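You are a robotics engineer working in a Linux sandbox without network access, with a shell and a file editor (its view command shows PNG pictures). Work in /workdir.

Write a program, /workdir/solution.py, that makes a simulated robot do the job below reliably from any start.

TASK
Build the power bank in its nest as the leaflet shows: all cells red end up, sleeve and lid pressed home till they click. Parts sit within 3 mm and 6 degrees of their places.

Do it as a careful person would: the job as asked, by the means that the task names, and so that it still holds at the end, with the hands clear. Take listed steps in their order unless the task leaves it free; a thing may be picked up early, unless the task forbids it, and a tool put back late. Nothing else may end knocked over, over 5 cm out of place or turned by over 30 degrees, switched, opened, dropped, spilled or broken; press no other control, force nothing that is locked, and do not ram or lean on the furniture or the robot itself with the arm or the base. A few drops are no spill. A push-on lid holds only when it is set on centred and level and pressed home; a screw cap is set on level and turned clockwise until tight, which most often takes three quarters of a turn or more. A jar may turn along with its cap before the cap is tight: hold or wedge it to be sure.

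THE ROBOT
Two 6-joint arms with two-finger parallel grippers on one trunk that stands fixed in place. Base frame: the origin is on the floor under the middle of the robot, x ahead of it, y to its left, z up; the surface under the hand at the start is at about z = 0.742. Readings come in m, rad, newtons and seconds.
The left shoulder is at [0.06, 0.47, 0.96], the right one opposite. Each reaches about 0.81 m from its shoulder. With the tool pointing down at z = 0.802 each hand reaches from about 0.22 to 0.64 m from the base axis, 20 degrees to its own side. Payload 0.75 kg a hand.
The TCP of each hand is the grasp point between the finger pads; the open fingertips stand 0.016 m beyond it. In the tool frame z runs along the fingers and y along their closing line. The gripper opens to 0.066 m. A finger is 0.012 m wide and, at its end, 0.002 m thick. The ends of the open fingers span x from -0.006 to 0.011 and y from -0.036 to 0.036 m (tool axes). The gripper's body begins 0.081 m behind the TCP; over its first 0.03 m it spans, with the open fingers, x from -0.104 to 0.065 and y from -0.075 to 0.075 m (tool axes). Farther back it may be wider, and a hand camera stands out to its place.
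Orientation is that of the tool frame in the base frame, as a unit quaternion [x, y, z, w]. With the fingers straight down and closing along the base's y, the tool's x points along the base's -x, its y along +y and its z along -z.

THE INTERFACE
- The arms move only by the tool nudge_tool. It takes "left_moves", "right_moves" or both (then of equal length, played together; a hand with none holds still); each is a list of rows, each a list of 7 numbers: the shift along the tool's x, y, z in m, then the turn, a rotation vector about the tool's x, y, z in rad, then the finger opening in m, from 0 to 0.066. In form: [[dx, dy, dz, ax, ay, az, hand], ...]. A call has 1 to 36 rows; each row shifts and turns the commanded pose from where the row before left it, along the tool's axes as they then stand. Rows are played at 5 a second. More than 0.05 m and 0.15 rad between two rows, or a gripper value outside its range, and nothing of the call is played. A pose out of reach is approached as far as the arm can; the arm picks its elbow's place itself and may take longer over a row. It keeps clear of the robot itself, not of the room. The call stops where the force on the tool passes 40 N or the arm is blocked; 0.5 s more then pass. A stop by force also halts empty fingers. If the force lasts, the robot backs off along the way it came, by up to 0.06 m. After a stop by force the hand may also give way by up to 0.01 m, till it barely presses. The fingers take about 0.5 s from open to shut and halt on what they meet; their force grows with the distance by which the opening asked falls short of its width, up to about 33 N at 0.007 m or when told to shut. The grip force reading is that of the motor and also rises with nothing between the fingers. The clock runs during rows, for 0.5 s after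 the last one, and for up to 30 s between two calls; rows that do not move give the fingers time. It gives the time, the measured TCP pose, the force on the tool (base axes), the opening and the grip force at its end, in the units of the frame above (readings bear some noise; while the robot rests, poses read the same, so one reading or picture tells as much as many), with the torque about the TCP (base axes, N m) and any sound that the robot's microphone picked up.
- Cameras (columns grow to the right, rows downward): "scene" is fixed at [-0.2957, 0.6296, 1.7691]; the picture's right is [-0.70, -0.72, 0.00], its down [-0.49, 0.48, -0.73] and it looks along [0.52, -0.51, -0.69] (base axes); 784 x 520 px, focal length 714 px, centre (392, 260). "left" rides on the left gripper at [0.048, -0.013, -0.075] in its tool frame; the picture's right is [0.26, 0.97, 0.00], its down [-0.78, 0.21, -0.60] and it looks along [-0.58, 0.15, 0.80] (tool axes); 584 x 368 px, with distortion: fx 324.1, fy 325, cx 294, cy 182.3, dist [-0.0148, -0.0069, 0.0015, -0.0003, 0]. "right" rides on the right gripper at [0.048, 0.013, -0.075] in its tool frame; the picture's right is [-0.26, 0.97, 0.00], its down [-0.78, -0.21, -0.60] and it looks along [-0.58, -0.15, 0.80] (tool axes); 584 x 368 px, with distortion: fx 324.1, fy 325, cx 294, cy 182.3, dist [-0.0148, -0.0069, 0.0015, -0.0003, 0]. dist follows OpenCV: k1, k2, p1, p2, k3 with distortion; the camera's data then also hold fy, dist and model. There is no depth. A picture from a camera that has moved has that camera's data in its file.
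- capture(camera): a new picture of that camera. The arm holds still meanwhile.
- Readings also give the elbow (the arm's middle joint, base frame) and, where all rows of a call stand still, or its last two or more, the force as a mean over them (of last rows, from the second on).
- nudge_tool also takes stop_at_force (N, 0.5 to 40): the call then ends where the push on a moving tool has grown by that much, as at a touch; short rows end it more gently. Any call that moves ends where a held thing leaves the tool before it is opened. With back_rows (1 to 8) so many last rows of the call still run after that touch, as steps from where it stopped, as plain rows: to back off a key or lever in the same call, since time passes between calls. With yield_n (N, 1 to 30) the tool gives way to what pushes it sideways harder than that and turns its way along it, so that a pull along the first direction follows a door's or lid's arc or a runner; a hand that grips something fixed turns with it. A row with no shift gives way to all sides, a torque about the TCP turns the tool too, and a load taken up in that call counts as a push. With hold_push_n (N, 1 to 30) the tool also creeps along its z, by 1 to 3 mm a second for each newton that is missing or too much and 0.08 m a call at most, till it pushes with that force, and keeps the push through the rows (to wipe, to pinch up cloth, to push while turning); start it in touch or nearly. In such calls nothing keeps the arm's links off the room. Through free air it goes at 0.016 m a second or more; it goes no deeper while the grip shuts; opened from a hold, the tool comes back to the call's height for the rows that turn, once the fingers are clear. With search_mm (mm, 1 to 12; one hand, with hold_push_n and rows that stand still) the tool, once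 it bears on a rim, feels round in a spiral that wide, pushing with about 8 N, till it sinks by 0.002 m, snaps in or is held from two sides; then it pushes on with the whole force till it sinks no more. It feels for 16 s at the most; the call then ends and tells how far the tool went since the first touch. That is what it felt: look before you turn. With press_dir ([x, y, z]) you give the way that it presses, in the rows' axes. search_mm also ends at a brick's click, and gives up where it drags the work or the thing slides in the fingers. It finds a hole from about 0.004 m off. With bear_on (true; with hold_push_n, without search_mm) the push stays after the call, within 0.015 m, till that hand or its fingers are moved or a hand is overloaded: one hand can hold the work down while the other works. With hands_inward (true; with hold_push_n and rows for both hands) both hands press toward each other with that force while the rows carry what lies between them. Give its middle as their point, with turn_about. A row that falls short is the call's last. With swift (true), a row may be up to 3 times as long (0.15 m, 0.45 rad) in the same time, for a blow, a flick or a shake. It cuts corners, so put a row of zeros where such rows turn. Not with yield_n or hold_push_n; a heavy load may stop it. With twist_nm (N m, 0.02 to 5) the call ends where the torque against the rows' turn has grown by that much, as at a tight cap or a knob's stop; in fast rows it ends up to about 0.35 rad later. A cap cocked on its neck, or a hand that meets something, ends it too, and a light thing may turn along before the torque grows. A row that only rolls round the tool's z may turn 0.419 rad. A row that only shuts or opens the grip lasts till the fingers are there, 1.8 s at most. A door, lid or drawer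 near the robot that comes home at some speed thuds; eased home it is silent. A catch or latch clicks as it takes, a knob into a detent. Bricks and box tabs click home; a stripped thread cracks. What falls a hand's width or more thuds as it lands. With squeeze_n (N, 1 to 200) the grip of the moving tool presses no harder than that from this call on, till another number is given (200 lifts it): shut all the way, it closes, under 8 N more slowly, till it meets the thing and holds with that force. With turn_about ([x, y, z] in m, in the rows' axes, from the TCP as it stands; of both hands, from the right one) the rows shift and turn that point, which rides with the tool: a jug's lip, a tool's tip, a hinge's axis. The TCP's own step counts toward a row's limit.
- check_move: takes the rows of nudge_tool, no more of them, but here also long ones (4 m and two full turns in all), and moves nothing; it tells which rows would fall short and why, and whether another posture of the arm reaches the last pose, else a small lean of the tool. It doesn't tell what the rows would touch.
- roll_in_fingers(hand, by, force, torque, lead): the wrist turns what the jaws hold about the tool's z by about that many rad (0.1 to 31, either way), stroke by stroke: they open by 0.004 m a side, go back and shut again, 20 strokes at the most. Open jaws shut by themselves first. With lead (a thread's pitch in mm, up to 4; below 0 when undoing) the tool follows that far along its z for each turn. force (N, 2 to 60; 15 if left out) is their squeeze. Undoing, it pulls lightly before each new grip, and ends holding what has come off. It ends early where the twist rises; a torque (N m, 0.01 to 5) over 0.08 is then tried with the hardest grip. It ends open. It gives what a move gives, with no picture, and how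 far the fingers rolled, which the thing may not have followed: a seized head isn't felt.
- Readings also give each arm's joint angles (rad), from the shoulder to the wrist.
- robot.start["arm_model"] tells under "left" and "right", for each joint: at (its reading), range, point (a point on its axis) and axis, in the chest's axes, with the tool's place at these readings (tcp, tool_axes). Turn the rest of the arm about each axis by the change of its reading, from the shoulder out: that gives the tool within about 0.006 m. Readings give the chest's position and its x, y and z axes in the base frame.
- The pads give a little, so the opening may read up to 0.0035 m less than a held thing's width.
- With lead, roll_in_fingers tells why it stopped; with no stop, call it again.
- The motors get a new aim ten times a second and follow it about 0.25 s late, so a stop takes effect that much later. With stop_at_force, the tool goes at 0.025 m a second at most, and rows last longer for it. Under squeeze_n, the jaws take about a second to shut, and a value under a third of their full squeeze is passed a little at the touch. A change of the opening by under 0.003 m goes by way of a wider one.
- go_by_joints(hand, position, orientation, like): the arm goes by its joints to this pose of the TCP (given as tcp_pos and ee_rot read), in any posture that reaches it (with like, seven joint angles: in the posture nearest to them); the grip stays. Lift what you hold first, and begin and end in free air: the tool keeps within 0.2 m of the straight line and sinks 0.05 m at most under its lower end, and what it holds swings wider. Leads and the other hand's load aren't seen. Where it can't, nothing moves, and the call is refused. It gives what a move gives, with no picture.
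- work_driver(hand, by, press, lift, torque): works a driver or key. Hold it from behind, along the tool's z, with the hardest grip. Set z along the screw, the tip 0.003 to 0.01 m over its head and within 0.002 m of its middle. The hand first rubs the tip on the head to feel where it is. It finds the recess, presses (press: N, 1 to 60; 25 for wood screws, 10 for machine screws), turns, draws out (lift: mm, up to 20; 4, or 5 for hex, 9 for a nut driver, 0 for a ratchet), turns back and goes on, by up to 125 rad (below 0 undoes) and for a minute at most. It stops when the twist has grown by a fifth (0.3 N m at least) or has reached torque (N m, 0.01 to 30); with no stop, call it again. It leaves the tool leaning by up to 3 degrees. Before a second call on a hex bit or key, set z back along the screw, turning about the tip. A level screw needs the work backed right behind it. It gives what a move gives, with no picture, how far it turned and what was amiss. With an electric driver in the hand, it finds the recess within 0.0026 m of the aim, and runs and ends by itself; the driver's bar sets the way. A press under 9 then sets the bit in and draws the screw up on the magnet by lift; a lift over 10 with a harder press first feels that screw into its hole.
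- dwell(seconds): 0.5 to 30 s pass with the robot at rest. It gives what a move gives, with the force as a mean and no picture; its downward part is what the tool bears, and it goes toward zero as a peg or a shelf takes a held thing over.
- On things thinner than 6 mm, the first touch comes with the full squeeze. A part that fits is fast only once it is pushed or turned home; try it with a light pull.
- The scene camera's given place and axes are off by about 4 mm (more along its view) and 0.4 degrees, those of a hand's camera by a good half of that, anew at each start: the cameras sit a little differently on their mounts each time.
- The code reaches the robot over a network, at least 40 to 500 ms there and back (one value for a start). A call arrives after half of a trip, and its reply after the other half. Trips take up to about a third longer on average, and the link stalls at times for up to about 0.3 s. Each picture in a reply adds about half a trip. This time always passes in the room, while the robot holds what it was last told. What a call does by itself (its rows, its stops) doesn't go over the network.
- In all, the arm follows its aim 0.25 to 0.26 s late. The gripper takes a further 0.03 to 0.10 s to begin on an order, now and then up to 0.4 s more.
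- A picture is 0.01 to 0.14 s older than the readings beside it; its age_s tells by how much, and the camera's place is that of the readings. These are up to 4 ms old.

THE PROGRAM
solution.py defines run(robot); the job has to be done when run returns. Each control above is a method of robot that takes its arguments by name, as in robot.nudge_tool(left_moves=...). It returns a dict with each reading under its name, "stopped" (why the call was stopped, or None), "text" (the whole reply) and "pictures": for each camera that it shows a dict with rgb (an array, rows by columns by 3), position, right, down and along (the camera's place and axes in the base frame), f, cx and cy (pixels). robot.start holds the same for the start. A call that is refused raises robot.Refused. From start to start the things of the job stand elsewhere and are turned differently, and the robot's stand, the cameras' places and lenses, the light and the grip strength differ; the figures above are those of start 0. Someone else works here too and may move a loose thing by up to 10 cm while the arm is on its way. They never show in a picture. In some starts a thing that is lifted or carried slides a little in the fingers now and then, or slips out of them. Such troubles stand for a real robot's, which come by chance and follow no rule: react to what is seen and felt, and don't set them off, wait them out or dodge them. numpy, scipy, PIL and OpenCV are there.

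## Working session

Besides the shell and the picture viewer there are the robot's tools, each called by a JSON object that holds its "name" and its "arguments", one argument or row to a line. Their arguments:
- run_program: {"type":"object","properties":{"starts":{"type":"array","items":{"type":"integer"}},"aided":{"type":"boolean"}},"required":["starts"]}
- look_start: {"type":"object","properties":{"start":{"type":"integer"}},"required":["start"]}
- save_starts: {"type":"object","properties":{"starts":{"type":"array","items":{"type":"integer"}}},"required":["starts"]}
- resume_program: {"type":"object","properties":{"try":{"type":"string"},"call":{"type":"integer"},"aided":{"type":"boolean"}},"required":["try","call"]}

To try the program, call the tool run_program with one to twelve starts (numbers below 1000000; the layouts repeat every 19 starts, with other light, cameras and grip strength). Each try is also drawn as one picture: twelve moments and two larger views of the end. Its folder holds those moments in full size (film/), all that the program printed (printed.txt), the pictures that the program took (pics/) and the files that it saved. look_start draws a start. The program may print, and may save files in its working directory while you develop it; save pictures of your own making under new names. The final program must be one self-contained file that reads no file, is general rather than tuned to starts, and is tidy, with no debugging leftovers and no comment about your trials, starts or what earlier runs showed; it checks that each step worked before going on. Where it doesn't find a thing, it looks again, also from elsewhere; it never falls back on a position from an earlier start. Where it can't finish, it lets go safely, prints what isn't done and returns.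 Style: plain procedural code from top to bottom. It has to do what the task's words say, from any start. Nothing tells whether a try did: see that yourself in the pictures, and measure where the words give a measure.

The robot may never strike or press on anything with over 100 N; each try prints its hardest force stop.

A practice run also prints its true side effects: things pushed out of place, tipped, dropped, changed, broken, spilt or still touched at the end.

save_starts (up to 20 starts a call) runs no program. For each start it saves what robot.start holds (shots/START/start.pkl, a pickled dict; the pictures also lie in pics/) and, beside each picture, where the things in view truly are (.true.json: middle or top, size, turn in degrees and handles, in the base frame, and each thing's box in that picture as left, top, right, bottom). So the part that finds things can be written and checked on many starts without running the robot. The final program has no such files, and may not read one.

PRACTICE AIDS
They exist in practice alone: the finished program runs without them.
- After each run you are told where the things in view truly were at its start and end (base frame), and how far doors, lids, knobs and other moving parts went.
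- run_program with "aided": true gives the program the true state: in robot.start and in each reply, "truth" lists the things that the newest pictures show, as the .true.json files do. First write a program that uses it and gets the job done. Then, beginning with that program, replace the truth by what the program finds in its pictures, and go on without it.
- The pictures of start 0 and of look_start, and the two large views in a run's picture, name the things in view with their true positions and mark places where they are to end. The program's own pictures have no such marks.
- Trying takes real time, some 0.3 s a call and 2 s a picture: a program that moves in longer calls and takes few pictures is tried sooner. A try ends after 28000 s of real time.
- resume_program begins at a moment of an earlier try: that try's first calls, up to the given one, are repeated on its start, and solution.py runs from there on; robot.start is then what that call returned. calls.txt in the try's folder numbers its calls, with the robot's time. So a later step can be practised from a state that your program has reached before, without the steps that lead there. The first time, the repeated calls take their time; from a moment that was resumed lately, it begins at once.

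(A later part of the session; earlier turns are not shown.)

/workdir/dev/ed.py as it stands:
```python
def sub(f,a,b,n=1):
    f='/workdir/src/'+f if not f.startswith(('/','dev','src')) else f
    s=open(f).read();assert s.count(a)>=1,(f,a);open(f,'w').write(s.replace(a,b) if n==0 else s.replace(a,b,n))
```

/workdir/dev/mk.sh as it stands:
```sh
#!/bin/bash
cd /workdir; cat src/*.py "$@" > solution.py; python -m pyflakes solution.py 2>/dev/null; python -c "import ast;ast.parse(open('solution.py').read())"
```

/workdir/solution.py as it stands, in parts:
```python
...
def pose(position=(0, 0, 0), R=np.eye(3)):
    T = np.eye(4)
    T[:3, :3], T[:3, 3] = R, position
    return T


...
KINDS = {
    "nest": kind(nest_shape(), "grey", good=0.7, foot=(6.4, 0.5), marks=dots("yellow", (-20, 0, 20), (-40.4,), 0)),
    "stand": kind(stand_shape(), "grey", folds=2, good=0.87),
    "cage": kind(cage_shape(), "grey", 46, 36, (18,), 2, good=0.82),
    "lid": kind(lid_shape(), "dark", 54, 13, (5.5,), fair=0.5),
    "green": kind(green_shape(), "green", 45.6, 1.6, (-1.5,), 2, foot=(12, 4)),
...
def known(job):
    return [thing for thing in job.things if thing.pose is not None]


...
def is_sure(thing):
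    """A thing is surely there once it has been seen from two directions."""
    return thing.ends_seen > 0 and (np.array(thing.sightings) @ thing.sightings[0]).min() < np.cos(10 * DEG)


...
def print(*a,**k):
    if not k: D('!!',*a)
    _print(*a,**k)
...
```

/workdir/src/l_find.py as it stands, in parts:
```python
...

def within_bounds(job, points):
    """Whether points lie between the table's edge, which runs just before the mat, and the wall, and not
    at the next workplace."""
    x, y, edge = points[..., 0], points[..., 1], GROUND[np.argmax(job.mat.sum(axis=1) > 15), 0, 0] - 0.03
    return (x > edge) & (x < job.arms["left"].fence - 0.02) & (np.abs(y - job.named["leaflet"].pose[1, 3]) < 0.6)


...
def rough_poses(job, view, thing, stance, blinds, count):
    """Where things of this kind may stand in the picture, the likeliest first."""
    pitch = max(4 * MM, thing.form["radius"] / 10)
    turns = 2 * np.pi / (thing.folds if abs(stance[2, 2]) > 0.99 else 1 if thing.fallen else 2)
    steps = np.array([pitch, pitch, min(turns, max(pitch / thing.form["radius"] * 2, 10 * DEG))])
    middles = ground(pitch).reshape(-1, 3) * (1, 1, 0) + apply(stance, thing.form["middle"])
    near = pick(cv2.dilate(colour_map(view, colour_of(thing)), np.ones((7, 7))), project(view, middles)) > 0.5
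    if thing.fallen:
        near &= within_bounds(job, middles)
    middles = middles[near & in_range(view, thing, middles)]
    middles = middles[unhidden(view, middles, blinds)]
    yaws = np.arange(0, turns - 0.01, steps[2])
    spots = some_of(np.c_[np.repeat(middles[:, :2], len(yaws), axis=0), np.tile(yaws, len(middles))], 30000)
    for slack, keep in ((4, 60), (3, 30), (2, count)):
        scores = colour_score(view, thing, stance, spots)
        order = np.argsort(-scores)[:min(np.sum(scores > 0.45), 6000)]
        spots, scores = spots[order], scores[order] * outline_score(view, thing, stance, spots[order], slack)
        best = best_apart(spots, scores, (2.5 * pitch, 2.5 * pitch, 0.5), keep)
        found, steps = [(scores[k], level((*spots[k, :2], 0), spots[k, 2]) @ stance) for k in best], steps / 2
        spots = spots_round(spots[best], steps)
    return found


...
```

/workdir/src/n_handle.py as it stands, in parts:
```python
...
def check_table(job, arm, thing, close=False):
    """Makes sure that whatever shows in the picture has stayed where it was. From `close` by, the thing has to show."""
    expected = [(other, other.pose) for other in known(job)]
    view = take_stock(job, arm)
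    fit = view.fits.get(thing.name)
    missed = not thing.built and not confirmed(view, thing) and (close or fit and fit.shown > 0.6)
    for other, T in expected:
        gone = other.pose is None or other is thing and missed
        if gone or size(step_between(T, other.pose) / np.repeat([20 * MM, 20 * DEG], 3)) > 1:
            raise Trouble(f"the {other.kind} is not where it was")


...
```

```bash
cd /workdir; cat src/g_motion.py src/h_look.py src/i_room.py
```

```text
# ----------------------------------------------------------------------------
# Motion. The command (`aim`) is kept as motor angles. Friction and weight make
# each joint trail it by an amount that depends on the way the joint last moved.
# ----------------------------------------------------------------------------

STIFFNESS = np.array([220, 220, 300, 60, 100, 10])  # of the joints, in N m per rad


class Trouble(Exception):
    """A step did not work out and has to be looked at and tried again."""


def wrist_reach(arm, joints):
    return size((chain(arm.hand, joints)[2][3] - SHOULDER[arm.hand])[:2])


def play_of(arm, joints):
    """How far the command leads each joint while that moves backward, and forward."""
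    raising = -75 * wrist_reach(arm, joints)
    return np.array([[-2.5, raising, -13, -2.5, -4, -2.5], [2.5, -6, 2, 2.5, 3, 2.5]]) * 1e-3


def take_reading(job, reply):
    for arm in job.arms.values():
        set_joints(job, arm, joints_read(reply, arm.hand))
        arm.gap = reply[arm.hand + "_opening"]
    job.reply = reply
    job.clicks += "snap" in str(reply.get("heard"))
    job.pops += "pop" in str(reply.get("heard"))


def slack_aim(arm):
    return arm.joints + play_of(arm, arm.joints).mean(axis=0)


def lose_aim(arm, why):
    """After a stop, or a move that fell short, the command is no longer known exactly."""
    arm.aim, arm.aim_known = slack_aim(arm), False
    raise Trouble(f"the {arm.hand} arm did not get there ({why})")


def send(job, arm, rows, **options):
    rows = [[float(x) for x in row] + [float(arm.opening)] for row in rows]
    for first in range(0, len(rows), 36):
        take_reading(job, job.robot.nudge_tool(**{arm.hand + "_moves": rows[first:first + 36]}, **options))
        if job.reply["stopped"] or "out of reach" in job.reply["text"]:
            lose_aim(arm, job.reply["stopped"] or "out of reach")


def play(job, arm, aims, stride=35 * MM, rest=0, **options):
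    """Moves the command through the given motor angles, at most `stride` a row."""
    rows = []
    for aim in aims:
        for n in itertools.count(1):
            poses = [tool_at(arm.hand, q) for q in np.linspace(arm.aim, aim, n + 1)]
            steps = [step_between(np.eye(4), inv(A) @ B) for A, B in itertools.pairwise(poses)]
            if all(size(step[:3]) < stride and size(step[3:]) < 0.145 for step in steps):
                break
        rows, arm.aim = rows + steps, aim
    send(job, arm, rows + [np.zeros(6)] * rest, **options)


def name_aim(job, arm, aim):
    """Sets the command outright, by naming its pose. As a sum of steps it drifts, and a stop loses it."""
    T = tool_at(arm.hand, aim)
    with contextlib.suppress(job.robot.Refused):
        take_reading(job, job.robot.go_by_joints(
            hand=arm.hand, position=T[:3, 3].tolist(), orientation=Rotation.from_matrix(T[:3, :3]).as_quat().tolist(),
            like=list(job.reply[arm.hand + "_joint angles"])))
        arm.aim, arm.aim_known = aim, True


def follow(job, arm, path, **options):
    """Takes the joints through the waypoints, with the command leading each by its play."""
    aims, lead = [], arm.aim - arm.joints
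    for before, joints in itertools.pairwise([arm.joints, *path]):
        if np.isnan(joints).any():
            raise Trouble("the place is out of reach")
        backward, forward = play_of(arm, joints)
        lead = np.select([joints > before + 0.002, joints < before - 0.002], [forward, backward], lead)
        aims.append(joints + lead)
    play(job, arm, aims, **options)
    if path and np.abs(arm.joints - path[-1]).max() > 0.06:
        lose_aim(arm, "it stands off its aim")


def shift_aim(job, arm, shift, stride=12 * MM, **options):
    """Shifts the command without turning it, which is the steadiest way for the arm to move."""
    aim = joints_for(arm.hand, moved(tool_at(arm.hand, arm.aim), shift))
    if np.isnan(aim).any():
        raise Trouble("the place is out of reach")
    n = int(size(shift) / stride) + 1
    row = np.r_[shift @ tool_at(arm.hand, arm.aim)[:3, :3] / n, 0, 0, 0]
    arm.aim = aim
    send(job, arm, [row] * n, **options)


def steer(job, arm, miss, sink, free=False):
    """One small step down and against a level miss. It takes up the waist's play at once, and it adds
    nothing where the command already strains. In `free` air only friction holds, so it may strain more."""
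    axes, start = about_z(arm.joints[0]), tool_pose(arm)[:3, 3]
    gain, strain = 1.3 if free and arm.sticks else 0.65, 2.2 if free else 1
    outward, across, _ = gain * np.clip(np.r_[miss[:2], 0] @ axes, -3 * MM, 3 * MM)
    lead, (backward, forward) = arm.aim - arm.joints, play_of(arm, arm.joints)
    reach = wrist_reach(arm, arm.joints)
    if abs(across) > 0.25 * MM:
        across += np.sign(across) * max(0.7 * forward[0] - np.sign(across) * lead[0], 0) * reach
    across = np.clip(across, min((-0.008 * strain - lead[0]) * reach, 0), max((0.008 * strain - lead[0]) * reach, 0))
    if lead[2] < backward[2] - 0.01 * strain if outward > 0 else lead[2] > forward[2] + 0.012 * strain:
        outward = 0
    shift_aim(job, arm, axes @ (outward, across, -sink))
    arm.sticks = abs((tool_pose(arm)[:2, 3] - start[:2]) @ unit(miss[:2])) < 0.15 * size(miss[:2])


def bearing(arm):
    """How far the tool stands above where it would hang in free air: about 0.6 N a millimetre."""
    above = tool_at(arm.hand, arm.joints)[2, 3] - tool_at(arm.hand, arm.aim)[2, 3]
    return above - 3.5 * MM + 0.013 * wrist_reach(arm, arm.joints)


def bear_down(job, arm, anchor, force):
    """Strains each joint by its share of an upright force; a command that is merely lowered would push outward
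    just as hard. Only the shoulder moves. The other joints keep the angles `anchor`, in the middle of their play."""
    aim = anchor + play_of(arm, anchor).mean(axis=0)
    aim[1] = arm.joints[1] + play_of(arm, anchor)[1, 1]
    play(job, arm, [aim - force * jacobian(arm.hand, arm.joints)[1][2] / STIFFNESS], stride=5 * MM)


def slacken(job, arm):
    """Takes the strain out of the command, so that the arm does not spring aside when it is freed."""
    play(job, arm, [slack_aim(arm)], stride=8 * MM)


def set_opening(job, arm, opening, **options):
    arm.opening = float(np.clip(opening, 0, WIDE_OPEN))
    send(job, arm, [np.zeros(6)], **options)
# ----------------------------------------------------------------------------
# Looking: every picture keeps the things in it, and the arm's errors, up to date.
# ----------------------------------------------------------------------------

def known(job):
    return [thing for thing in job.things if thing.pose is not None]


def middle_of(thing):
    return apply(pose_of(thing), thing.form["middle"])


def blinds_for(job, view, thing=None):
    """What may hide a thing in this view: the fingers and all other things."""
    jaws = (view.jaws, view.pose @ inv(view.arm.mount), MM)
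    return [jaws] + [(other.form, pose_of(other), 0.3 * MM) for other in known(job) if other is not thing]


def take_view(job, arm):
    view = view_of(job.robot.capture(camera=arm.hand)["pictures"][arm.hand])
    set_joints(job, arm, joints_near(arm.hand, arm.joints, view.stated @ inv(arm.stated_mount), 1e-4))
    view.arm, view.joints, view.pose, view.fits = arm, arm.joints, tool_pose(arm) @ arm.mount, {}
    view.jaws = jaws_shape(round(arm.gap / MM))
    return view


def track(job, view, thing, blinds, leeway=0):
    """Fits a thing where it is expected. A fit that counts goes into the filter."""
    rows = errors_in_view(job, view.arm, thing)
    spread = 2 * rows @ job.spread @ rows.T + spread_of(0.3, 0.2)
    fit = locate(view, thing.form, pose_of(thing), spread, blinds)
    if fit:
        vague = np.trace(spread[:3, :3]) > (12 * MM) ** 2
        fit.counts = fit.support + leeway > (thing.good if vague else thing.fair) and fit.shown > (0.6 if vague else 0.15)
        if fit.counts:
            absorb(job, view, thing, fit)
    return fit


def look(job, arm, things):
    view = take_view(job, arm)
    for thing in things:
        if thing.pose is not None:
            view.fits[thing.name] = track(job, view, thing, blinds_for(job, view, thing))
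    return view


def confirmed(view, thing):
    fit = view.fits.get(thing.name)
    return bool(fit) and fit.counts
# ----------------------------------------------------------------------------
# Room: how near the hand comes to things, and paths that keep clear of them.
# ----------------------------------------------------------------------------

CRUISE = TABLE + 120 * MM


def cloud_of(things):
    return np.vstack([np.zeros((0, 3))] + [apply(thing.pose, thing.cloud) for thing in things if not thing.holder])


def load_of(job, arm):
    return next((thing for thing in job.things if thing.holder is arm), None)


def on_its_side(thing):
    """Whether the jaws close along a thing's z instead of its y, because it has come to stand on a long side."""
    return thing.folds < ROUND and abs(thing.pose[1, 2] if thing.holder else thing.pose[2, 1]) > 0.7


def width_of(thing):
    return thing.height if on_its_side(thing) else thing.width


def bodies_at(job, arm, tool, opening):
    """The shapes that move with the tool, each with its pose."""
    load = load_of(job, arm)
    gap = width_of(load) if load else opening
    return [(HAND, tool), (jaws_shape(round(gap / MM)), tool)] + ([(load.form, tool @ load.pose)] if load else [])


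def lowest_of(bodies):
    return min(apply(T, form["corners"])[:, 2].min() for form, T in bodies)


@lru_cache(64)
def hand_outline(gap):
    """Points along the edges of the hand and its fingers."""
    edges = [corners[[a, b]] for corners in HAND["solids"] + jaws_shape(gap)["solids"]
             for face in ConvexHull(corners).simplices for a, b in itertools.combinations(face, 2)]
    points = np.vstack([np.linspace(a, b, int(size(b - a) / (8 * MM)) + 2) for a, b in edges])
    return points[np.unique(np.floor(points / (5 * MM)), axis=0, return_index=True)[1]]


def room_to_fixtures(arm, joints, opening):
    """The hand's room to the wall behind the leaflet and to the robot's own deck. The controller
    keeps off the deck by its readings, with a margin, so the pose as it is read counts as well."""
    points = hand_outline(round(opening / MM))
    true, read = apply(tool_pose(arm, joints), points), apply(tool_at(arm.hand, joints), points)
    return min(arm.fence - true[:, 0].max(), distance_to(DECK, np.eye(4), true) + 4 * MM,
               distance_to(DECK, np.eye(4), read) - 2 * MM)


def room_at(job, arm, joints, cloud):
    bodies = bodies_at(job, arm, tool_pose(arm, joints), arm.opening)
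    return min(lowest_of(bodies) - TABLE, room_to_fixtures(arm, joints, arm.opening),
               *(distance_to(form, T, cloud) for form, T in bodies))


def room_along(job, arm, start, end, cloud):
    steps = int(np.abs(end - start) @ (30, 30, 25, 10, 10, 6)) + 2
    return min(room_at(job, arm, joints, cloud) for joints in np.linspace(start, end, steps)[1:])


def ways_out(job, arm, joints):
    """Postures near these joints with the hand at cruising height or above, more and more drawn in."""
    postures = []
    for drawn_in, extra in ((0, 0), (0.3, 0.02), (0, 0.07), (0.7, 0.06), (1.2, 0.1)):
        q = np.clip(joints + drawn_in * np.array([0, -0.6, 1, 0, -0.3, 0]), LOWEST + 0.1, HIGHEST - 0.1)
        q[4] = max(q[4], min(joints[4], 0.25))
        while q[1] > -1 and lowest_of(bodies_at(job, arm, tool_pose(arm, q), arm.opening)) < CRUISE + extra:
            q[1] -= 0.03
        postures.append(q)
    return postures


def path_to(job, arm, end):
    """Waypoints to the motor angles `end`: the first path with ample room, or else the roomiest."""
    start, cloud = arm.joints, cloud_of(known(job))
    enough = min(20 * MM, 0.8 * room_at(job, arm, start, cloud), 0.8 * room_at(job, arm, end, cloud))
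    if np.abs(end - start).max() < 0.25 and room_along(job, arm, start, end, cloud) >= enough:
        return [end]
    outs = [(q, room_along(job, arm, start, q, cloud)) for q in ways_out(job, arm, start)]
    ins = [(q, room_along(job, arm, q, end, cloud)) for q in ways_out(job, arm, end)]
    best, most = None, -np.inf
    for i, k in sorted(itertools.product(range(len(outs)), repeat=2), key=sum):
        room = min(outs[i][1], ins[k][1])
        if room > most:
            room = min(room, room_along(job, arm, outs[i][0], ins[k][0], cloud) - 5 * MM)
        if room > most:
            best, most = [outs[i][0], ins[k][0], end], room
        if most >= enough:
            break
    if most < min(0, enough):
        raise Trouble("there is no free path")
    return best


def park_joints(arm):
    side = 1 if arm.hand == "left" else -1
    return np.array([-0.1 * side, -0.55, 2.25, 0, 1.3, 0])


def move_to(job, arm, joints):
    if np.isnan(joints).any():
        raise Trouble("the place is out of reach")
    if not arm.aim_known:
        name_aim(job, arm, slack_aim(arm))
    follow(job, arm, path_to(job, arm, joints), rest=1)


def park(job, arm):
    if size(arm.joints - park_joints(arm)) > 0.2:
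        move_to(job, arm, park_joints(arm))


def travel(job, arm, tool):
    """Takes the tool to a pose in free air, with the other arm out of the way."""
    for other in job.arms.values():
        if other is not arm:
            park(job, other)
    move_to(job, arm, motor_angles(arm, tool))
    name_aim(job, arm, arm.aim)


def rise(job, arm, height):
    """Straight up, as far as the arm's reach allows."""
    tool = tool_pose(arm)
    path = motor_angles(arm, np.array([raised(tool, h) for h in np.linspace(0, height, 5)[1:]]))
    follow(job, arm, [joints for joints in path if joints[2] > ELBOW_CRANK + 0.1], stride=12 * MM, rest=1)


def get_clear(job, arm):
    """Straight up till the hand and its load have room on all sides."""
    for _ in range(5):
        if room_at(job, arm, arm.joints, cloud_of(known(job))) > 8 * MM:
            break
        rise(job, arm, 25 * MM)
```

```bash
cd /workdir; cat src/j_plan.py; sed -n 38,56p src/o_main.py; cat dev/h2.py
```

```text
# ----------------------------------------------------------------------------
# Planning: which hand, which grip, and whether the thing has to be set down on
# the way so that it can be gripped anew or by the other hand.
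# ----------------------------------------------------------------------------

HOVER = 45 * MM
RELAY_COST = 9


def site(base, offset, entry=0.0, lift=0.0, cost=0.0):
    """A place for a thing: an offset from another thing, or a pose if `base` is None. The thing
    first meets something at `entry` above the place, and it is let go at `lift` above it."""
    return Record(base=base, offset=offset, entry=entry, lift=lift, cost=cost)


def pose_at(place):
    return place.base.pose @ place.offset if place.base else place.offset


def spins_of(thing):
    return np.array([level((0, 0, 0), k * 2 * np.pi / thing.folds) for k in range(thing.folds)])


def is_lying(thing):
    """Whether a thing is not upright; for a held one, whether it was picked up so."""
    return thing.lay if thing.holder else tilt_of(thing.pose) > 0.5


def cell_grips(thing):
    """The camera sees a cell swing in the fingers only if it does not look along it."""
    for (rank, height), tilt, flip in itertools.product(enumerate(thing.tips), range(0, 181, 10), (0, np.pi)):
        R = about_y(np.pi - tilt * DEG) @ about_z(flip)
        grip = pose(UP * (height + 4 * MM) - R @ (TIP - 4 * MM * UP), R)
        yield grip, 0.5 * rank + 2 * max(1 - abs(apply(grip, (48 * MM, 0, -75 * MM))[0]) / (25 * MM), 0)


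def upright_grips(thing):
    offsets = (0,) if thing.folds == ROUND else range(-24, 25, 8)
    for (rank, height), tilt, flip, x in itertools.product(enumerate(thing.tips), range(-44, 45, 4), (0, np.pi), offsets):
        R = about_y(np.pi - tilt * DEG) @ about_z(flip)
        tip = (x * MM, 0, height + TIP_HALF_WIDTH * abs(np.sin(tilt * DEG)))
        yield pose(tip - R @ TIP, R), 1.5 * rank + (x / 13) ** 2


def righting_grips(thing):
    """Grips from all round, for a part that has fallen over."""
    closing = turn((np.pi / 2 * on_its_side(thing), 0, 0))
    for quarter, along, tilt, flip in itertools.product(range(4), (-0.6, 0, 0.6), range(-60, 61, 10), (0, np.pi)):
        face = pose(UP * thing.height / 2, closing @ about_y(quarter * np.pi / 2))
        length, _, depth = np.abs((2 * thing.form["high"][0], thing.width, thing.height) @ face[:3, :3])
        R = about_y(np.pi - tilt * DEG) @ about_z(flip)
        sunk = min(0.6 * depth + 2 * MM, 12 * MM) - 0.6 * TIP_HALF_WIDTH * abs(np.sin(tilt * DEG))
        if length > 20 * MM or not along:
            yield face @ pose((along * length / 2, 0, depth / 2 - sunk) - R @ TIP, R), 2 * along ** 2


def grips_of(thing):
    """Tool poses in the thing's frame, and their costs."""
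    grips = cell_grips if thing.kind == "cell" else righting_grips if is_lying(thing) else upright_grips
    return [np.array(column, float) for column in zip(*grips(thing))]


def posture_cost(arm, tools):
    """How awkward each tool pose is for the arm; infinite where it cannot be held above the table."""
    q = motor_angles(arm, tools)
    bend = np.maximum(q[..., 2] + arm.zeros[2] - ELBOW_CRANK, 0.01)
    tilt = np.arccos(np.clip(-tools[..., 2, 2], -1, 1))
    cost = (tilt / (45 * DEG)) ** 2 + (0.7 / bend) ** 2 + (0.35 / np.maximum(q[..., 4], 0.01)) ** 2
    lowest = (tools[..., 2, :3] @ HAND["corners"].T).min(axis=-1) + tools[..., 2, 3]
    cost += 50 * np.maximum(q[..., 1] - HIGHEST[1] + 0.1, 0)
    fine = ((q > LOWEST + 0.1) & (q < HIGHEST - (0.1, 0.04, 0.1, 0.1, 0.1, 0.1))).all(axis=-1)
    fine &= (bend > 0.25) & (q[..., 4] > 0.2)
    return np.where(fine & (lowest > TABLE + 17 * MM), cost, np.inf)


def opening_for(thing, margin=None):
    """The opening with this margin a side, or else the one for picking up. A lying cell guides the fingers round itself."""
    margin = margin or (2.7 if thing.kind == "cell" and is_lying(thing) else 4) * MM
    return min(width_of(thing) + 2 * margin, WIDE_OPEN)


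def crowding(arm, thing, T, tool, opening, cloud):
    """The cost of the hand's nearness to other things while it handles `thing` at T."""
    jaws = jaws_shape(round(opening / MM))
    room = room_to_fixtures(arm, motor_angles(arm, tool), opening)
    if room < 0.8 * MM or lowest_of([(jaws, tool)]) < TABLE - 2 * MM:
        return np.inf
    room = min(room, room_to_fixtures(arm, motor_angles(arm, raised(tool, 20 * MM)), WIDE_OPEN),
               distance_to(HAND, tool, np.r_[cloud, apply(T, thing.cloud)]) - 3 * MM, distance_to(jaws, tool, cloud))
    return (3 * MM / room) ** 1.5 if room > 0.8 * MM else np.inf


def leans_for(thing):
    """Slight changes to the first grip, in the thing's frame, for where the plain grips are awkward.
    An upright part is gripped leaning away from the robot; a lying one less deeply, and turned a little."""
    if thing.holder or thing.folds == ROUND and not is_lying(thing):
        return []
    if is_lying(thing):
        shallow = inv(thing.pose) @ raised(thing.pose, 2.5 * MM)
        return [shallow @ pose(R=about_z(spin * DEG)) for spin in ((0, 5, -5) if thing.folds == ROUND else (0,))]
    pivot, side = pose(UP * thing.tips[0]), np.sign(thing.pose[0, 1])
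    return [pivot @ pose(R=turn((-side * roll * DEG, 0, 0))) @ inv(pivot) for roll in (4, 8)]


def plan(job, thing, goals, spots, obstacles, lean):
    """The next leg of the cheapest way to one of the goals, or None if there is none.

    Costs are tabled by place, grip (with its hand) and spin. Nearness to other things is
    worked out only for the entries that the cheapest way would use. After setbacks the
    grips' costs are shuffled, so that the same failure is not repeated."""
    grips, grip_costs = grips_of(thing)
    arms = [arm for arm in job.arms.values() for _ in grips]
    grips, grip_costs = np.r_[grips, grips], np.r_[grip_costs, grip_costs]
    grip_costs += job.dice.uniform(0, 3 * max(job.setbacks - 1, 0), len(grips))
    if thing.holder:
        arms, grips, grip_costs = arms + [thing.holder], np.r_[grips, [inv(thing.pose)]], np.r_[grip_costs, 0]
    spins, cloud = spins_of(thing), cloud_of(other for other in obstacles if other is not thing)
    places = [site(None, pose_of(thing) @ lean)] + goals + spots
    poses = np.array([raised(pose_at(place), place.lift) for place in places])
    table = np.empty((len(places), len(grips), len(spins)))
    for arm in job.arms.values():
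        own = np.array([other is arm for other in arms])
        for i, place in enumerate(places):
            tools = poses[i] @ spins @ grips[own, None]
            above = posture_cost(arm, raised(tools, place.entry - place.lift + HOVER))
            table[i, own] = (posture_cost(arm, tools) + 0.2 * above) * (2 if place.base else 1) + place.cost
    if thing.holder:
        table[0] = np.inf
        table[0, -1] = 0
    checked, best, first_spot = {(0, len(grips) - 1, 0)} if thing.holder else set(), table.min(axis=2), 1 + len(goals)
    while True:
        stops = [best[1:first_spot]]
        for _ in range(2 if spots else 0):
            onward = (best[first_spot:] + grip_costs + np.min(stops[-1], axis=0)).min(axis=1) + RELAY_COST
            stops.append(np.r_[best[1:first_spot], best[first_spot:] + onward[:, None]])
        way, total, i = [], None, 0
        for costs in stops[::-1]:
            by_grip = best[i] + grip_costs + costs.min(axis=0)
            g = by_grip.argmin()
            total = total or by_grip[g]
            way += [(i, g, table[i, g].argmin())]
            i = 1 + costs[:, g].argmin()
            way += [(i, g, table[i, g].argmin())]
            if i < first_spot:
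                break
        if not np.isfinite(total):
            return None
        if checked.issuperset(way):
            (_, g, before), (i, _, after) = way[:2]
            return Record(arm=arms[g], grip=lean @ spins[before] @ grips[g], place=places[i], spin=spins[after],
                          tool=poses[i] @ spins[after] @ grips[g], final=i < first_spot, cost=total)
        for i, g, s in set(way) - checked:
            checked.add((i, g, s))
            opening = opening_for(thing, 2 * MM if 0 < i < first_spot else None)
            table[i, g, s] += crowding(arms[g], thing, poses[i], poses[i] @ spins[s] @ grips[g], opening, cloud)
            best[i, g] = table[i, g].min()
                                stated_mount=mount, base=np.eye(4), wobble=np.zeros(6), aim=joints,
                                aim_known=False, opening=WIDE_OPEN, gap=robot.start[hand + "_opening"],
                                fence=WORK_AREA[1, 0], sticks=False, drag=0)
    for arm in job.arms.values():
        view = take_view(job, arm)
        track(job, view, Record(form=view.jaws, pose=np.eye(4), holder=arm, slot=None, fair=0.6, good=0.6), [])
        arm.tint = finger_tint(view)
    return job


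def seats_for(job, sort):
    base, (x, y, z), entry, lifts = SEATS[sort]
    offsets = [pose(np.array([*xy, z]) * MM) for xy in (POCKETS if sort == "cell" else [(x, y)])]
    taken = [thing.pose[:3, 3] for thing in job.things if thing.built and thing.kind == sort]
    return [site(job.named[base], offset, entry * MM, lift * MM, lift / 8) for offset in offsets for lift in lifts
            if all(size((job.named[base].pose @ offset)[:3, 3] - other) > 10 * MM for other in taken)]


def seat_under(job, thing):
import pickle,time,traceback
np.set_printoptions(precision=2,suppress=True,linewidth=200)
SC=np.repeat([MM,DEG],3)
LOG=[];VIEWS=[];STATE=None;JOB=[];SUM=[]
f1=lambda v,s=1e3:' '.join('%.1f'%(x*s) for x in v)
_out=open('dbg.txt','w')
def D(*a):
    j=JOB[0] if JOB else None
    print(f'[{j.robot.n if j else 0}]',*a,file=_out,flush=True)
_print=print
def print(*a,**k):
    if not k: D('!!',*a)
    _print(*a,**k)
_steer=steer
def steer(job,arm,miss,sink,free=False):
    LOG.append((arm.hand,arm.aim.copy(),arm.joints.copy(),miss,bearing(arm)));D('      ',f1(miss),'p %.1f'%(bearing(arm)*1e3),'s %.1f'%(sink*1e3),'F' if free else '',f1((arm.aim-arm.joints)[:3]));_steer(job,arm,miss,sink,free)
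_bd=bear_down
def bear_down(job,arm,anchor,force):
    _bd(job,arm,anchor,force);t=load_of(job,arm);pl=t and t.kind in SEATS and seat_under(job,t)
    D('      push',force,f1(step_between(pose_at(pl),pose_of(t))/SC,1) if pl else f1(apply(tool_pose(arm),TIP)),'p %.1f'%(bearing(arm)*1e3),'F',f1(job.reply[arm.hand+'_wrist_force'],1),'lead',f1(arm.aim-arm.joints),'dq',f1(arm.joints-anchor))
def tau(job,arm): return -jacobian(arm.hand,arm.joints)[1].T@np.r_[job.reply[arm.hand+'_wrist_force'],job.reply[arm.hand+'_moment']]
_look=look
def look(job,arm,things):
    before={t.name:t.pose for t in things};v=_look(job,arm,things)
    VIEWS.append(Record(tag='',hand=arm.hand,jpg=cv2.imencode('.jpg',v.rgb,[1,97,cv2.IMWRITE_JPEG_SAMPLING_FACTOR,cv2.IMWRITE_JPEG_SAMPLING_FACTOR_444])[1],stated=v.stated,pose=v.pose,focal=v.focal,centre=v.centre,dist=v.dist,faint=v.faint,joints=arm.joints,gap=arm.gap,tool=tool_pose(arm),tint=arm.tint,mount=arm.mount,poses={t.name:pose_of(t) for t in known(job)},held=[t.name for t in job.things if t.holder],fits={n:f and (f.support,f.shown) for n,f in v.fits.items()}))
    D(f'  look{len(VIEWS)-1}{arm.hand[0]}:',' '.join(f'{n}{"" if f.counts else "?"} {f.support:.2f}/{f.shown:.1f}/{size(job.named[n].pose[:3,3]-before[n][:3,3])*1e3:.1f}' for n,f in v.fits.items() if f))
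    LAST[:]=[v];return v
LAST=[]
_pl=press_lid
def press_lid(job,lid,most):
    D('== press lid',most);SUM.append('P');return _pl(job,lid,most)
_ps=press_sleeve
def press_sleeve(job,t,most):
    D('== press sleeve',most);SUM.append('S');return _ps(job,t,most)
_sin=stands_in_nest
def stands_in_nest(job):
    r=_sin(job);D('  NEST',r,f1(step_between(job.named['nest'].pose,job.named['lid'].pose)/SC,1));return r
_inspect=inspect
def inspect(job,arm,t,place):
    _inspect(job,arm,t,place);v=LAST[0]
    if t.kind in ('blue','red','button','sleeve'):
        ref=job.named['sleeve' if t.kind=='sleeve' else 'cap'];fr=locate(v,ref.form,ref.pose,spread_of(1,.7),blinds_for(job,v,ref));R=fr.pose if fr and t.kind=='sleeve' else ref.pose
        for n in ('cage','blue','red','button'):
            o=job.named[n]
            if o.built:
                f=locate(v,o.form,o.pose,spread_of((1.5,1.5,.3),(.3,.3,1.5)),blinds_for(job,v,o))
                if f and f.shown>.2:
                    d=f.pose[:3,3]-R[:3,3];D('  OFF',t.kind,n,f1(d),'yaw %.1f'%((((yaw_of(f.pose)-yaw_of(R))/DEG+90)%180)-90),'%.2f/%.1f'%(f.support,f.shown))
                    if t.kind=='sleeve' and n=='red': SUM.append('[red '+f1(d[:2])+']')
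def where(t): return f'{t.name} at {f1(middle_of(t))} yaw {yaw_of(pose_of(t))/DEG:.0f} tilt {tilt_of(pose_of(t))/DEG:.0f}'
_lose=lose
def lose(job,t): D('  LOSE',where(t));_lose(job,t)
_discover=discover
def discover(job,view):
    b={t.name for t in known(job)};_discover(job,view)
    for t in known(job):
        if t.name not in b: D('  FOUND',where(t));VIEWS[-1].poses[t.name]=t.pose;VIEWS[-1].fits[t.name]=None
_face=face
def face(job,target,d,thing=None):
    a=_face(job,target,d,thing);D('  face',f1(target),thing and thing.name,a and a.hand);return a
_way_for=way_for
def way_for(job,t,to_seat,ob=None):
    t0=time.process_time();leg=_way_for(job,t,to_seat,ob)
    D('  way',t.name,'held' if t.holder else '','seat' if to_seat else 'aside','free' if ob else '',leg and f'{leg.arm.hand} cost {leg.cost:.1f} final {leg.final} tilt {np.arccos(-leg.tool[2,2])/DEG:.0f} camup {leg.tool[2,0]>0} tip {f1(apply(leg.grip,TIP))} lift {leg.place.lift*1e3:.0f} to {f1(pose_at(leg.place)[:3,3])}','t %.1f'%(time.process_time()-t0));return leg
_carry=carry
def carry(job,leg):
    D('==',where(leg.thing),leg.arm.hand,'final',leg.final,'t %.0f'%job.reply['t']);SUM.append(leg.thing.name.replace('ell ','')+('' if leg.place.base else '~'));_carry(job,leg)
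_pick_up=pick_up
def pick_up(job,arm,t,grip):
    _pick_up(job,arm,t,grip);D('  held',f1(step_between(inv(grip),t.pose)/SC,1),'gap',arm.gap)
_put_down=put_down
def put_down(job,arm,t,place,spin):
    _put_down(job,arm,t,place,spin);D('  at',f1(step_between(pose_at(place)@spin,pose_of(t))/SC,1),'lift',place.lift,'p %.1f'%(bearing(arm)*1e3))
_slide=slide
def slide(job,t,shift):
    D('== slide',where(t),f1(shift));SUM.append('slide');return _slide(job,t,shift)
_afs=allow_for_swing
def allow_for_swing(job,v,t):
    b=t.pose;_afs(job,v,t)
    if t.pose is not b: D('  SWUNG',f1(step_between(b,t.pose)/SC,1))
_track=track
def track(job,v,t,bl,*a):
    f=_track(job,v,t,bl,*a)
    if t.holder and t.slot and f and VIEWS: VIEWS[-1].poses[t.name]=pose_of(t);VIEWS[-1].fits[t.name]=(f.support,f.shown);D(f'    load {f.support:.2f}/{f.shown:.1f}',f.counts)
    return f
_sits_in=sits_in
def sits_in(t,T,place):
    r=_sits_in(t,T,place);D('  sits',r,f1(step_between(pose_at(place),T)/SC,1));return r
_get_ready=get_ready
def get_ready(job):
    checkpoint(job);_get_ready(job)
class Counted:
    def __init__(s,r,n=0): s.r=r;s.n=n;s.start=r.start;s.Refused=r.Refused
    def __getattr__(s,k):
        f=getattr(s.r,k)
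        def g(**kw):
            s.n+=1
            try: r=f(**kw)
            except s.Refused as e: D('   REFUSED',k,e);raise
            if r.get('heard'): D('   heard',r['heard']);SUM.append('<'+r['heard']+'>')
            if r.get('stopped'): D('   STOP',r['stopped'],'|',r['text'][:300].replace('\n',' '))
            elif 'reach' in r.get('text',''): D('   TEXT',r['text'][:300].replace('\n',' '))
            return r
        return g
_begin=begin
def checkpoint(job):
    r=job.robot;job.robot=None;rep=job.reply;job.reply={k:v for k,v in rep.items() if k!='pictures'}
    keep=[(t.form,t.cloud) for t in job.things]
    for t in job.things: t.form=t.cloud=None
    pickle.dump(job,open(f'ck_{r.n:04d}.pkl','wb'))
    for t,k in zip(job.things,keep): t.form,t.cloud=k
    job.robot=r;job.reply=rep
def restore(robot):
    import base64,zlib
    job=pickle.loads(zlib.decompress(base64.b85decode(STATE)));job.robot=Counted(robot,STATE_N);vars(job).setdefault('pops',0)
    for t in job.things:
        vars(t).update(vars(KINDS.get(t.kind) or kind(leaflet_shape(),'pale')))
        for k,x in dict(fallen=False,lay=False,ends_seen=1).items(): vars(t).setdefault(k,x)
    return job
def begin(robot):
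    JOB.append(_begin(Counted(robot)));return JOB[0]
_run=run
def run(robot):
    try:
        if STATE:
            job=restore(robot);JOB.append(job);sl=job.named['sleeve']
            if sl.built and not hasattr(sl,'seat'): sl.built=False;sl.seat=seats_for(job,'sleeve')[0];sl.built=True
            left=build(job);finish(job);print('left',left)
        else: _run(robot)
    except Exception: print(traceback.format_exc()[-900:])
    finally:
        job=JOB[0];print(' '.join(SUM),'| calls',job.robot.n,'views',len(VIEWS),'cpu %.0f'%time.process_time());job.robot=None;job.reply=None
        pickle.dump((job,LOG,VIEWS),open('log.pkl','wb'))
```

```bash
cd /workdir; grep -n "stand\b" runs/039_start57/dbg.txt | grep -E "FOUND|LOSE|!!" | head -30; grep -h "FOUND stand" runs/0[23]*/dbg.txt | awk '{print $5,$6,$7,$9,$11}' | sort -n -k2 | awk '{printf "%s | ", $0} END {print ""}' | cut -c1-4000
```

```text
604:[631]   FOUND stand at 277.5 631.7 751.2 yaw 4 tilt 4
606:[634] !! Setback: the stand is not where it was.
609:[638]   LOSE stand at 275.7 654.1 750.1 yaw 3 tilt 4
617:[646]   FOUND stand at 288.1 576.1 752.7 yaw -1 tilt 3
662:[690]   LOSE stand at 288.0 576.3 752.7 yaw -1 tilt 3
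403.5 137.4 752.6 88 1 | 404.2 139.6 752.9 88 1 | 524.8 143.2 753.9 93 1 | 524.5 164.7 753.8 88 0 | 492.6 165.1 752.9 92 0 | 523.3 167.3 753.1 89 0 | 525.7 172.2 753.0 90 0 | 546.8 180.3 753.3 90 1 | 550.2 186.0 752.8 90 0 | 431.4 202.2 753.9 90 1 | 471.5 211.8 753.0 86 0 | 500.6 212.1 752.3 96 0 | 470.9 213.0 752.8 87 1 | 503.4 213.9 753.0 97 0 | 478.5 214.4 753.2 91 1 | 468.1 216.6 753.2 91 1 | 472.0 220.1 753.0 95 0 | 470.5 220.9 753.4 96 1 | 483.9 224.7 753.0 85 0 | 498.1 226.5 752.3 96 1 | 465.3 239.4 753.4 89 0 | 464.4 240.5 752.6 90 1 | 471.3 244.3 753.2 90 0 | 410.7 245.0 753.8 90 0 | 462.7 246.1 753.3 90 1 | 463.7 246.4 753.1 91 0 | 452.0 247.4 752.6 92 1 | 473.9 247.7 752.9 90 1 | 450.3 250.5 753.0 92 1 | 288.1 576.1 752.7 -1 3 | 277.5 631.7 751.2 4 4 | 
```

```bash
cd /workdir; grep -n -E "==|!!|way |heard" runs/039_start57/dbg.txt | tail -60 | cut -c1-200
```

```text
201:[210]   way cell 4 held seat  left cost 2.9 final True tilt 10 camup True tip -1.2 0.9 50.8 lift 10 to 386.1 20.7 759.2 t 0.6
233:[244]   way cell 1  seat  left cost 4.3 final True tilt 20 camup False tip 0.7 1.2 52.2 lift 10 to 407.7 -23.1 759.5 t 1.2
234:[244]   way cell 2  seat  left cost 4.3 final True tilt 20 camup False tip 0.4 1.3 52.2 lift 10 to 407.7 -23.1 759.5 t 1.2
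235:[244]   way cell 3  seat  left cost 4.3 final True tilt 20 camup False tip -0.7 -1.2 52.2 lift 10 to 407.7 -23.1 759.5 t 1.1
236:[244]   way cell 5  seat  right cost 4.1 final True tilt 10 camup True tip 0.2 0.7 52.1 lift 10 to 385.7 -22.9 759.4 t 0.9
237:[244]   way cell 6  seat  left cost 4.3 final True tilt 20 camup False tip -0.4 -1.3 52.2 lift 10 to 407.7 -23.1 759.5 t 1.1
238:[244] == cell 5 at 311.1 66.0 774.3 yaw 0 tilt 0 right final True t 409
251:[260]   way cell 5 held seat  right cost 2.9 final True tilt 10 camup True tip 0.1 0.1 50.8 lift 10 to 385.8 -22.9 759.4 t 0.6
278:[290]   way cell 1  seat  left cost 4.6 final True tilt 10 camup True tip 0.3 0.6 52.1 lift 10 to 408.1 21.3 759.6 t 1.3
279:[290]   way cell 2  seat  left cost 4.6 final True tilt 10 camup True tip 0.0 0.7 52.1 lift 10 to 408.1 21.3 759.6 t 1.3
280:[290]   way cell 3  seat  left cost 4.5 final True tilt 10 camup True tip -0.3 -0.6 52.1 lift 10 to 408.1 21.3 759.6 t 1.2
281:[290]   way cell 6  seat  left cost 4.6 final True tilt 10 camup True tip -0.2 -0.7 52.1 lift 10 to 408.1 21.3 759.6 t 1.3
282:[290] == cell 3 at 412.3 304.9 779.6 yaw 3 tilt 0 left final True t 489
295:[306]   way cell 3 held seat  left cost 4.5 final True tilt 10 camup True tip 0.3 0.1 48.4 lift 10 to 408.1 21.3 759.6 t 0.7
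322:[335]   way cell 1  seat  left cost 4.8 final True tilt 20 camup False tip 0.7 1.2 52.2 lift 10 to 407.1 -23.5 759.5 t 1.2
323:[335]   way cell 2  seat  left cost 4.8 final True tilt 20 camup False tip -0.7 -1.2 52.2 lift 10 to 407.1 -23.5 759.5 t 1.2
324:[335]   way cell 6  seat  left cost 4.9 final True tilt 20 camup False tip -0.4 -1.3 52.2 lift 10 to 407.1 -23.5 759.5 t 1.1
325:[335] == cell 2 at 412.8 263.9 779.7 yaw 7 tilt 0 left final True t 562
338:[350]   way cell 2 held seat  left cost 4.5 final True tilt 20 camup False tip -0.1 0.3 51.8 lift 14 to 407.1 -23.5 759.5 t 0.6
368:[382]   way cell 1  seat  left cost 5.8 final True tilt 10 camup True tip 0.3 0.6 52.1 lift 18 to 384.9 -1.1 759.2 t 2.6
369:[382]   way cell 6  seat  left cost 5.8 final True tilt 10 camup True tip -0.2 -0.7 52.1 lift 18 to 384.9 -1.1 759.2 t 2.8
370:[382] == cell 1 at 412.2 224.8 779.6 yaw 17 tilt 0 left final True t 629
381:[395]   way cell 1 held seat  left cost 5.6 final True tilt 10 camup True tip 0.5 1.4 51.3 lift 18 to 384.8 -1.1 759.2 t 0.6
405:[421]   way cell 6  seat  left cost 6.5 final True tilt 10 camup True tip -0.2 -0.7 52.1 lift 22 to 407.7 -0.8 759.3 t 1.5
406:[421] == cell 6 at 481.3 281.7 772.8 yaw 0 tilt 0 left final True t 689
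417:[434]   way cell 6 held seat  left cost 6.1 final True tilt 10 camup True tip 0.3 0.1 50.6 lift 26 to 407.7 -0.8 759.3 t 0.3
441:[460]   way blue  seat  right cost 3.5 final True tilt 16 camup True tip 0.0 0.0 -1.6 lift 2 to 396.6 -0.7 825.7 t 0.7
442:[460] == blue at 399.9 -291.3 759.1 yaw 86 tilt 0 right final True t 743
455:[476]   way blue held seat  right cost 3.0 final True tilt 16 camup True tip 0.3 0.0 -2.4 lift 2 to 396.5 -0.7 825.7 t 0.5
476:[498]   way red  seat  right cost 3.4 final True tilt 12 camup True tip 0.0 0.0 -1.5 lift 2 to 396.7 -0.8 832.3 t 0.7
477:[498] == red at 393.7 -389.2 759.8 yaw -93 tilt 0 right final True t 803
488:[511]   way red held seat  right cost 2.7 final True tilt 12 camup True tip 0.8 0.1 -3.0 lift 2 to 396.7 -0.8 832.3 t 0.7
506:[530]   way button  seat  left cost 3.2 final True tilt 16 camup False tip 0.0 0.0 5.4 lift 1 to 384.1 -1.9 835.5 t 1.3
507:[530] == button at 335.2 17.9 747.4 yaw -8 tilt 0 left final True t 851
518:[544]   way button held seat  left cost 2.3 final True tilt 17 camup False tip -0.7 -0.3 4.4 lift 1 to 384.2 -1.8 835.5 t 0.1
540:[566]   way sleeve  seat  right cost 3.0 final True tilt 16 camup True tip 0.0 0.0 56.4 lift 2 to 396.0 -0.5 755.5 t 0.5
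541:[566] == sleeve at 291.5 -442.4 780.7 yaw 13 tilt 0 right final True t 907
555:[583]   way sleeve held seat  right cost 2.5 final True tilt 16 camup True tip -1.1 0.0 55.1 lift 2 to 396.0 -0.5 755.5 t 0.4
593:[620]    heard snap
600:[629]   way lid  seat  right cost 19.3 final True tilt 44 camup False tip 24.0 0.2 8.9 lift 2 to 395.4 -1.1 831.4 t 2.2
601:[629]   way lid  seat free right cost 19.3 final True tilt 44 camup False tip 24.0 0.2 8.9 lift 2 to 395.4 -1.1 831.4 t 2.3
602:[629] == lid at 235.2 64.5 748.2 yaw -74 tilt 0 right final True t 990
606:[634] !! Setback: the stand is not where it was.
612:[640]   way lid  seat  right cost 19.5 final True tilt 40 camup False tip 24.0 0.2 8.6 lift 2 to 395.6 -0.2 831.7 t 2.2
613:[640]   way lid  seat free right cost 19.5 final True tilt 40 camup False tip 24.0 0.2 8.6 lift 2 to 395.6 -0.2 831.7 t 2.4
614:[640] == lid at 235.0 65.9 749.3 yaw -74 tilt 0 right final True t 1026
626:[654]   way lid held seat  right cost 3.9 final True tilt 40 camup False tip 23.3 -0.3 8.5 lift 2 to 395.6 -0.0 831.7 t 0.3
659:[685] !! Setback: there is no click.
663:[690]   way lid held seat  right cost 4.0 final True tilt 39 camup False tip 23.3 -0.3 8.4 lift 2 to 395.2 0.1 831.7 t 0.3
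664:[690] == lid at 290.8 -449.8 975.7 yaw -177 tilt 33 right final True t 1107
774:[801] !! Setback: the lid does not go into its place.
775:[801]   way lid held aside  right cost 1.2 final True tilt 34 camup False tip 22.9 -0.3 7.5 lift 0 to 290.0 -310.0 742.0 t 0.3
776:[801] == lid at 394.2 -0.3 876.8 yaw -89 tilt 2 right final True t 1241
788:[818]   way lid  seat  right cost 3.4 final True tilt 12 camup True tip 8.0 0.0 6.5 lift 2 to 395.2 0.2 831.7 t 0.3
789:[818] == lid at 290.0 -310.2 746.4 yaw 90 tilt 0 right final True t 1268
803:[834]   way lid held seat  right cost 2.5 final True tilt 13 camup True tip 7.9 0.1 5.7 lift 2 to 395.2 0.2 831.7 t 0.3
902:[932]    heard pop
920:[949]    heard snap
930:[966] !! The power bank is built; sleeve and lid have clicked.
931:[966] !! cap green cage c4 c5 c3 c2 c1 c6 blue red button sleeve <snap> [red -1.7 -0.2] lid lid lid lid~ lid <pop> <snap> | calls 966 views 158 cpu 152
```

```bash
cd /workdir; cp -r src bak/src_h; cat > /tmp/e.py <<'EOF'
import sys; sys.path.insert(0,'dev')
from ed import sub
sub('src/n_handle.py','expected = [(other, other.pose) for other in known(job)]',
    'expected = [(other, other.pose) for other in known(job) if other is thing or other.kind in KINDS and is_sure(other)]')
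sub('src/l_find.py','''    if thing.fallen:
        near &= within_bounds(job, middles)''','''    if job.named["leaflet"].pose is not None:
        near &= within_bounds(job, middles, 0.6 - 2 * thing.form["radius"] * (not thing.width))''')
sub('src/l_find.py','''def within_bounds(job, points):''','''def within_bounds(job, points, aside=0.6):''')
sub('src/l_find.py','''job.named["leaflet"].pose[1, 3]) < 0.6)''','''job.named["leaflet"].pose[1, 3]) < aside)''')
EOF
python /tmp/e.py; cat > /tmp/t.py <<'EOF'
exec(open('/workdir/solution.py').read())
for k,v in KINDS.items(): print(k, v.form['radius'])
EOF
dev/mk.sh; python /tmp/t.py; cat src/e_vision.py | head -120
```

```text
nest 0.0780422001227541
stand 0.1266737936591464
cage 0.056745594542660316
lid 0.046024558661653676
green 0.03949623399768642
blue 0.03857865342388197
red 0.038763288044230716
sleeve 0.06058333104080693
cap 0.04514975082987723
cell 0.03352290264651635
button 0.008310385388762786
# ----------------------------------------------------------------------------
# Pictures: laying a shape's edges onto the edges that a picture shows.
# ----------------------------------------------------------------------------

GAMMA = 2.2
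BEARINGS = 16


def view_of(picture):
    """A picture with its lens. Edges are measured in linear light, where blur does not shift them."""
    light = (((np.arange(256) + 0.5) / 256) ** GAMMA).astype("f4")[picture["rgb"]]
    axes = np.array([picture["right"], picture["down"], picture["along"]]).T
    grey = picture["rgb"].astype("f4").mean(axis=2)
    grain = np.median(np.abs(cv2.Laplacian(cv2.GaussianBlur(grey, (0, 0), 0.6), cv2.CV_32F)))
    return Record(rgb=picture["rgb"], light=cv2.GaussianBlur(light, (0, 0), 0.6), faint=0.8 + 0.5 * grain,
                  stated=pose(picture["position"], Rotation.from_matrix(axes).as_matrix()),
                  focal=np.array([picture["f"], picture.get("fy", picture["f"])]),
                  centre=np.array([picture["cx"], picture["cy"]]) - 0.5,
                  dist=np.array(picture.get("dist", np.zeros(5)), float), evidence={}, colours={})


def project(view, points):
    p = (points - view.pose[:3, 3]) @ view.pose[:3, :3]
    x, y = np.moveaxis(np.clip(p[..., :2] / np.maximum(p[..., 2:], MM), -2, 2), -1, 0)
    k1, k2, p1, p2, k3 = view.dist
    r = x * x + y * y
    gain = 1 + r * (k1 + r * (k2 + r * k3))
    bent = (x * gain + 2 * p1 * x * y + p2 * (r + 2 * x * x), y * gain + p1 * (r + 2 * y * y) + 2 * p2 * x * y)
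    return np.stack(bent, axis=-1) * view.focal + view.centre


def in_picture(view, pixels, border=4):
    height, width = view.rgb.shape[:2]
    return (pixels > border).all(axis=-1) & (pixels < (width - 1 - border, height - 1 - border)).all(axis=-1)


def sample(image, pixels):
    grid = pixels.astype("f4").reshape(len(pixels), -1, 2)
    values = cv2.remap(image, grid, None, cv2.INTER_LINEAR, borderMode=cv2.BORDER_REPLICATE)
    return values.reshape(pixels.shape[:-1] + (-1,))


def pick(image, pixels, *layer):
    """The values of the nearest pixels."""
    u, v = (np.clip(pixels[..., k] + 0.5, 0, image.shape[-1 - k] - 1).astype(int) for k in (0, 1))
    return image[(*layer, v, u)]


def unhidden(view, points, blinds):
    """Which points lie in the picture and behind none of the blinds: (shape, pose, growth)."""
    eye = view.pose[:3, 3]
    seen = in_picture(view, project(view, points))
    nearer = points + 1.5 * MM * unit(eye - points)
    for form, T, grow in blinds:
        middle = apply(T, form["middle"]) - eye
        rays = nearer - eye
        along = np.clip(rays @ middle / (rays * rays).sum(axis=1), 0, 1)
        near = seen & (np.linalg.norm(rays * along[:, None] - middle, axis=1) < form["radius"] + grow)
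        if near.any():
            seen[near] = ~hidden(form, T, eye, nearer[near], grow)
    return seen


def visible_edges(view, form, T, blinds):
    """The shape's edge rows that the camera can see, and their share of all that face it. On a shape
    that stands on edge or is seen edge on, either side of an edge may be the brighter."""
    eye = apply(inv(T), view.pose[:3, 3])
    rows = edges_seen_from(form, eye)
    rows = rows[~hidden(form, np.eye(4), eye, rows[:, :3])]
    rows[:, 9] *= (abs(T[2, 2]) > 0.6) & (np.abs(unit(eye - rows[:, :3])[:, 2]) > 0.2)
    seen = unhidden(view, apply(T, rows[:, :3]), blinds)
    return rows[seen], seen.sum() / max(len(seen), 1)


def outline(view, rows, T):
    """Edge rows in the picture: pixels, inward normals, and the pixels' motion per step of the pose."""
    points, axes = apply(T, rows[:, :3]), view.pose[:3, :3]
    p = (points - view.pose[:3, 3]) @ axes
    flow = (axes.T[:2] - (p[:, :2] / p[:, 2:])[:, :, None] * axes[:, 2]) * (view.focal / p[:, 2:])[:, :, None]
    tangent = np.einsum("nij,nj->ni", flow, rows[:, 3:6] @ T[:3, :3].T)
    inward = np.einsum("nij,nj->ni", flow, rows[:, 6:9] @ T[:3, :3].T)
    normal = unit(np.c_[-tangent[:, 1], tangent[:, 0]])
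    normal[(normal * inward).sum(axis=1) < 0] *= -1
    motion = np.concatenate([flow, np.cross((points - T[:3, 3])[:, None], flow)], axis=2)
    return project(view, points), normal, motion


def nearest_edges(view, pixels, normal, inside, reach):
    """For each pixel: how far along its normal the best edge lies, and how distinct it is (0 to 1)."""
    s = np.arange(-reach - 1.5, reach + 1.6, 0.5)
    across = pixels[:, None] + s[:, None] * normal[:, None]
    profile = sum(sample(view.light, across + k * normal[:, None, ::-1] * (1, -1)) for k in (-1.2, 0, 1.2)) / 3
    profile *= 255 / GAMMA * profile.mean(axis=(1, 2), keepdims=True) ** (1 / GAMMA - 1)
    slope = profile[:, 2:] - profile[:, :-2]
    strength = np.sqrt((slope * slope).mean(axis=2))
    middle = strength[:, 1:-1]
    peak = (middle >= strength[:, :-2]) & (middle > strength[:, 2:]) & (middle > view.faint)
    peak &= inside[:, None] * slope[:, 1:-1].mean(axis=2) > -0.3 * middle
    score = peak * middle / (middle + 8) * np.exp(-0.5 * (s[2:-2] / (0.6 * reach)) ** 2)
    i, k = np.arange(len(pixels)), score.argmax(axis=1)
    before, at, after = strength[i, k], strength[i, k + 1], strength[i, k + 2]
    offset = s[k + 2] + np.clip(0.25 * (before - after) / np.minimum(before - 2 * at + after, -1e-6), -0.5, 0.5)
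    return offset, (score[i, k] > 0) * (at / (at + 3 * view.faint)) ** 2


def evidence_maps(view, slack):
    """Per bearing, how surely an edge that brightens that way lies within `slack` pixels of each pixel."""
    if not view.evidence:
        smooth = cv2.GaussianBlur(view.rgb.astype("f4"), (0, 0), 0.8)
        gx, gy = (cv2.Sobel(smooth, cv2.CV_32F, *d, scale=1 / 8) for d in ((1, 0), (0, 1)))
        xx, yy, xy = (cv2.transform(g, np.full((1, 3), 1 / 3)) for g in (gx * gx, gy * gy, gx * gy))
        strength, angle = np.sqrt(xx + yy), 0.5 * np.arctan2(2 * xy, xx - yy)
        c, s = np.cos(angle), np.sin(angle)
        here = np.indices(angle.shape, dtype="f4")
        beside = [cv2.remap(strength, here[1] + k * c, here[0] + k * s, cv2.INTER_LINEAR) for k in (1, -1)]
        ridge = (strength >= np.maximum(*beside)) * strength ** 2 / (strength ** 2 + (2.5 * view.faint) ** 2)
        brightens = (gx.mean(axis=2) * c + gy.mean(axis=2) * s) / (strength + 1e-6)
        maps = []
        for a in np.arange(BEARINGS) * 2 * np.pi / BEARINGS:
            agree = c * float(np.cos(a)) + s * float(np.sin(a))
```

```bash
cd /workdir; cat > /tmp/e.py <<'EOF'
import sys; sys.path.insert(0,'dev')
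from ed import sub
sub('src/l_find.py','''    if job.named["leaflet"].pose is not None:
        near &= within_bounds(job, middles, 0.6 - 2 * thing.form["radius"] * (not thing.width))''','''    if thing.fallen:
        near &= within_bounds(job, middles)
    elif thing.kind == "stand" and job.named["leaflet"].pose is not None:
        near &= within_bounds(job, middles, 0.45)''')
EOF
python /tmp/e.py; dev/mk.sh dev/h2.py
```

```text
(no output)
```

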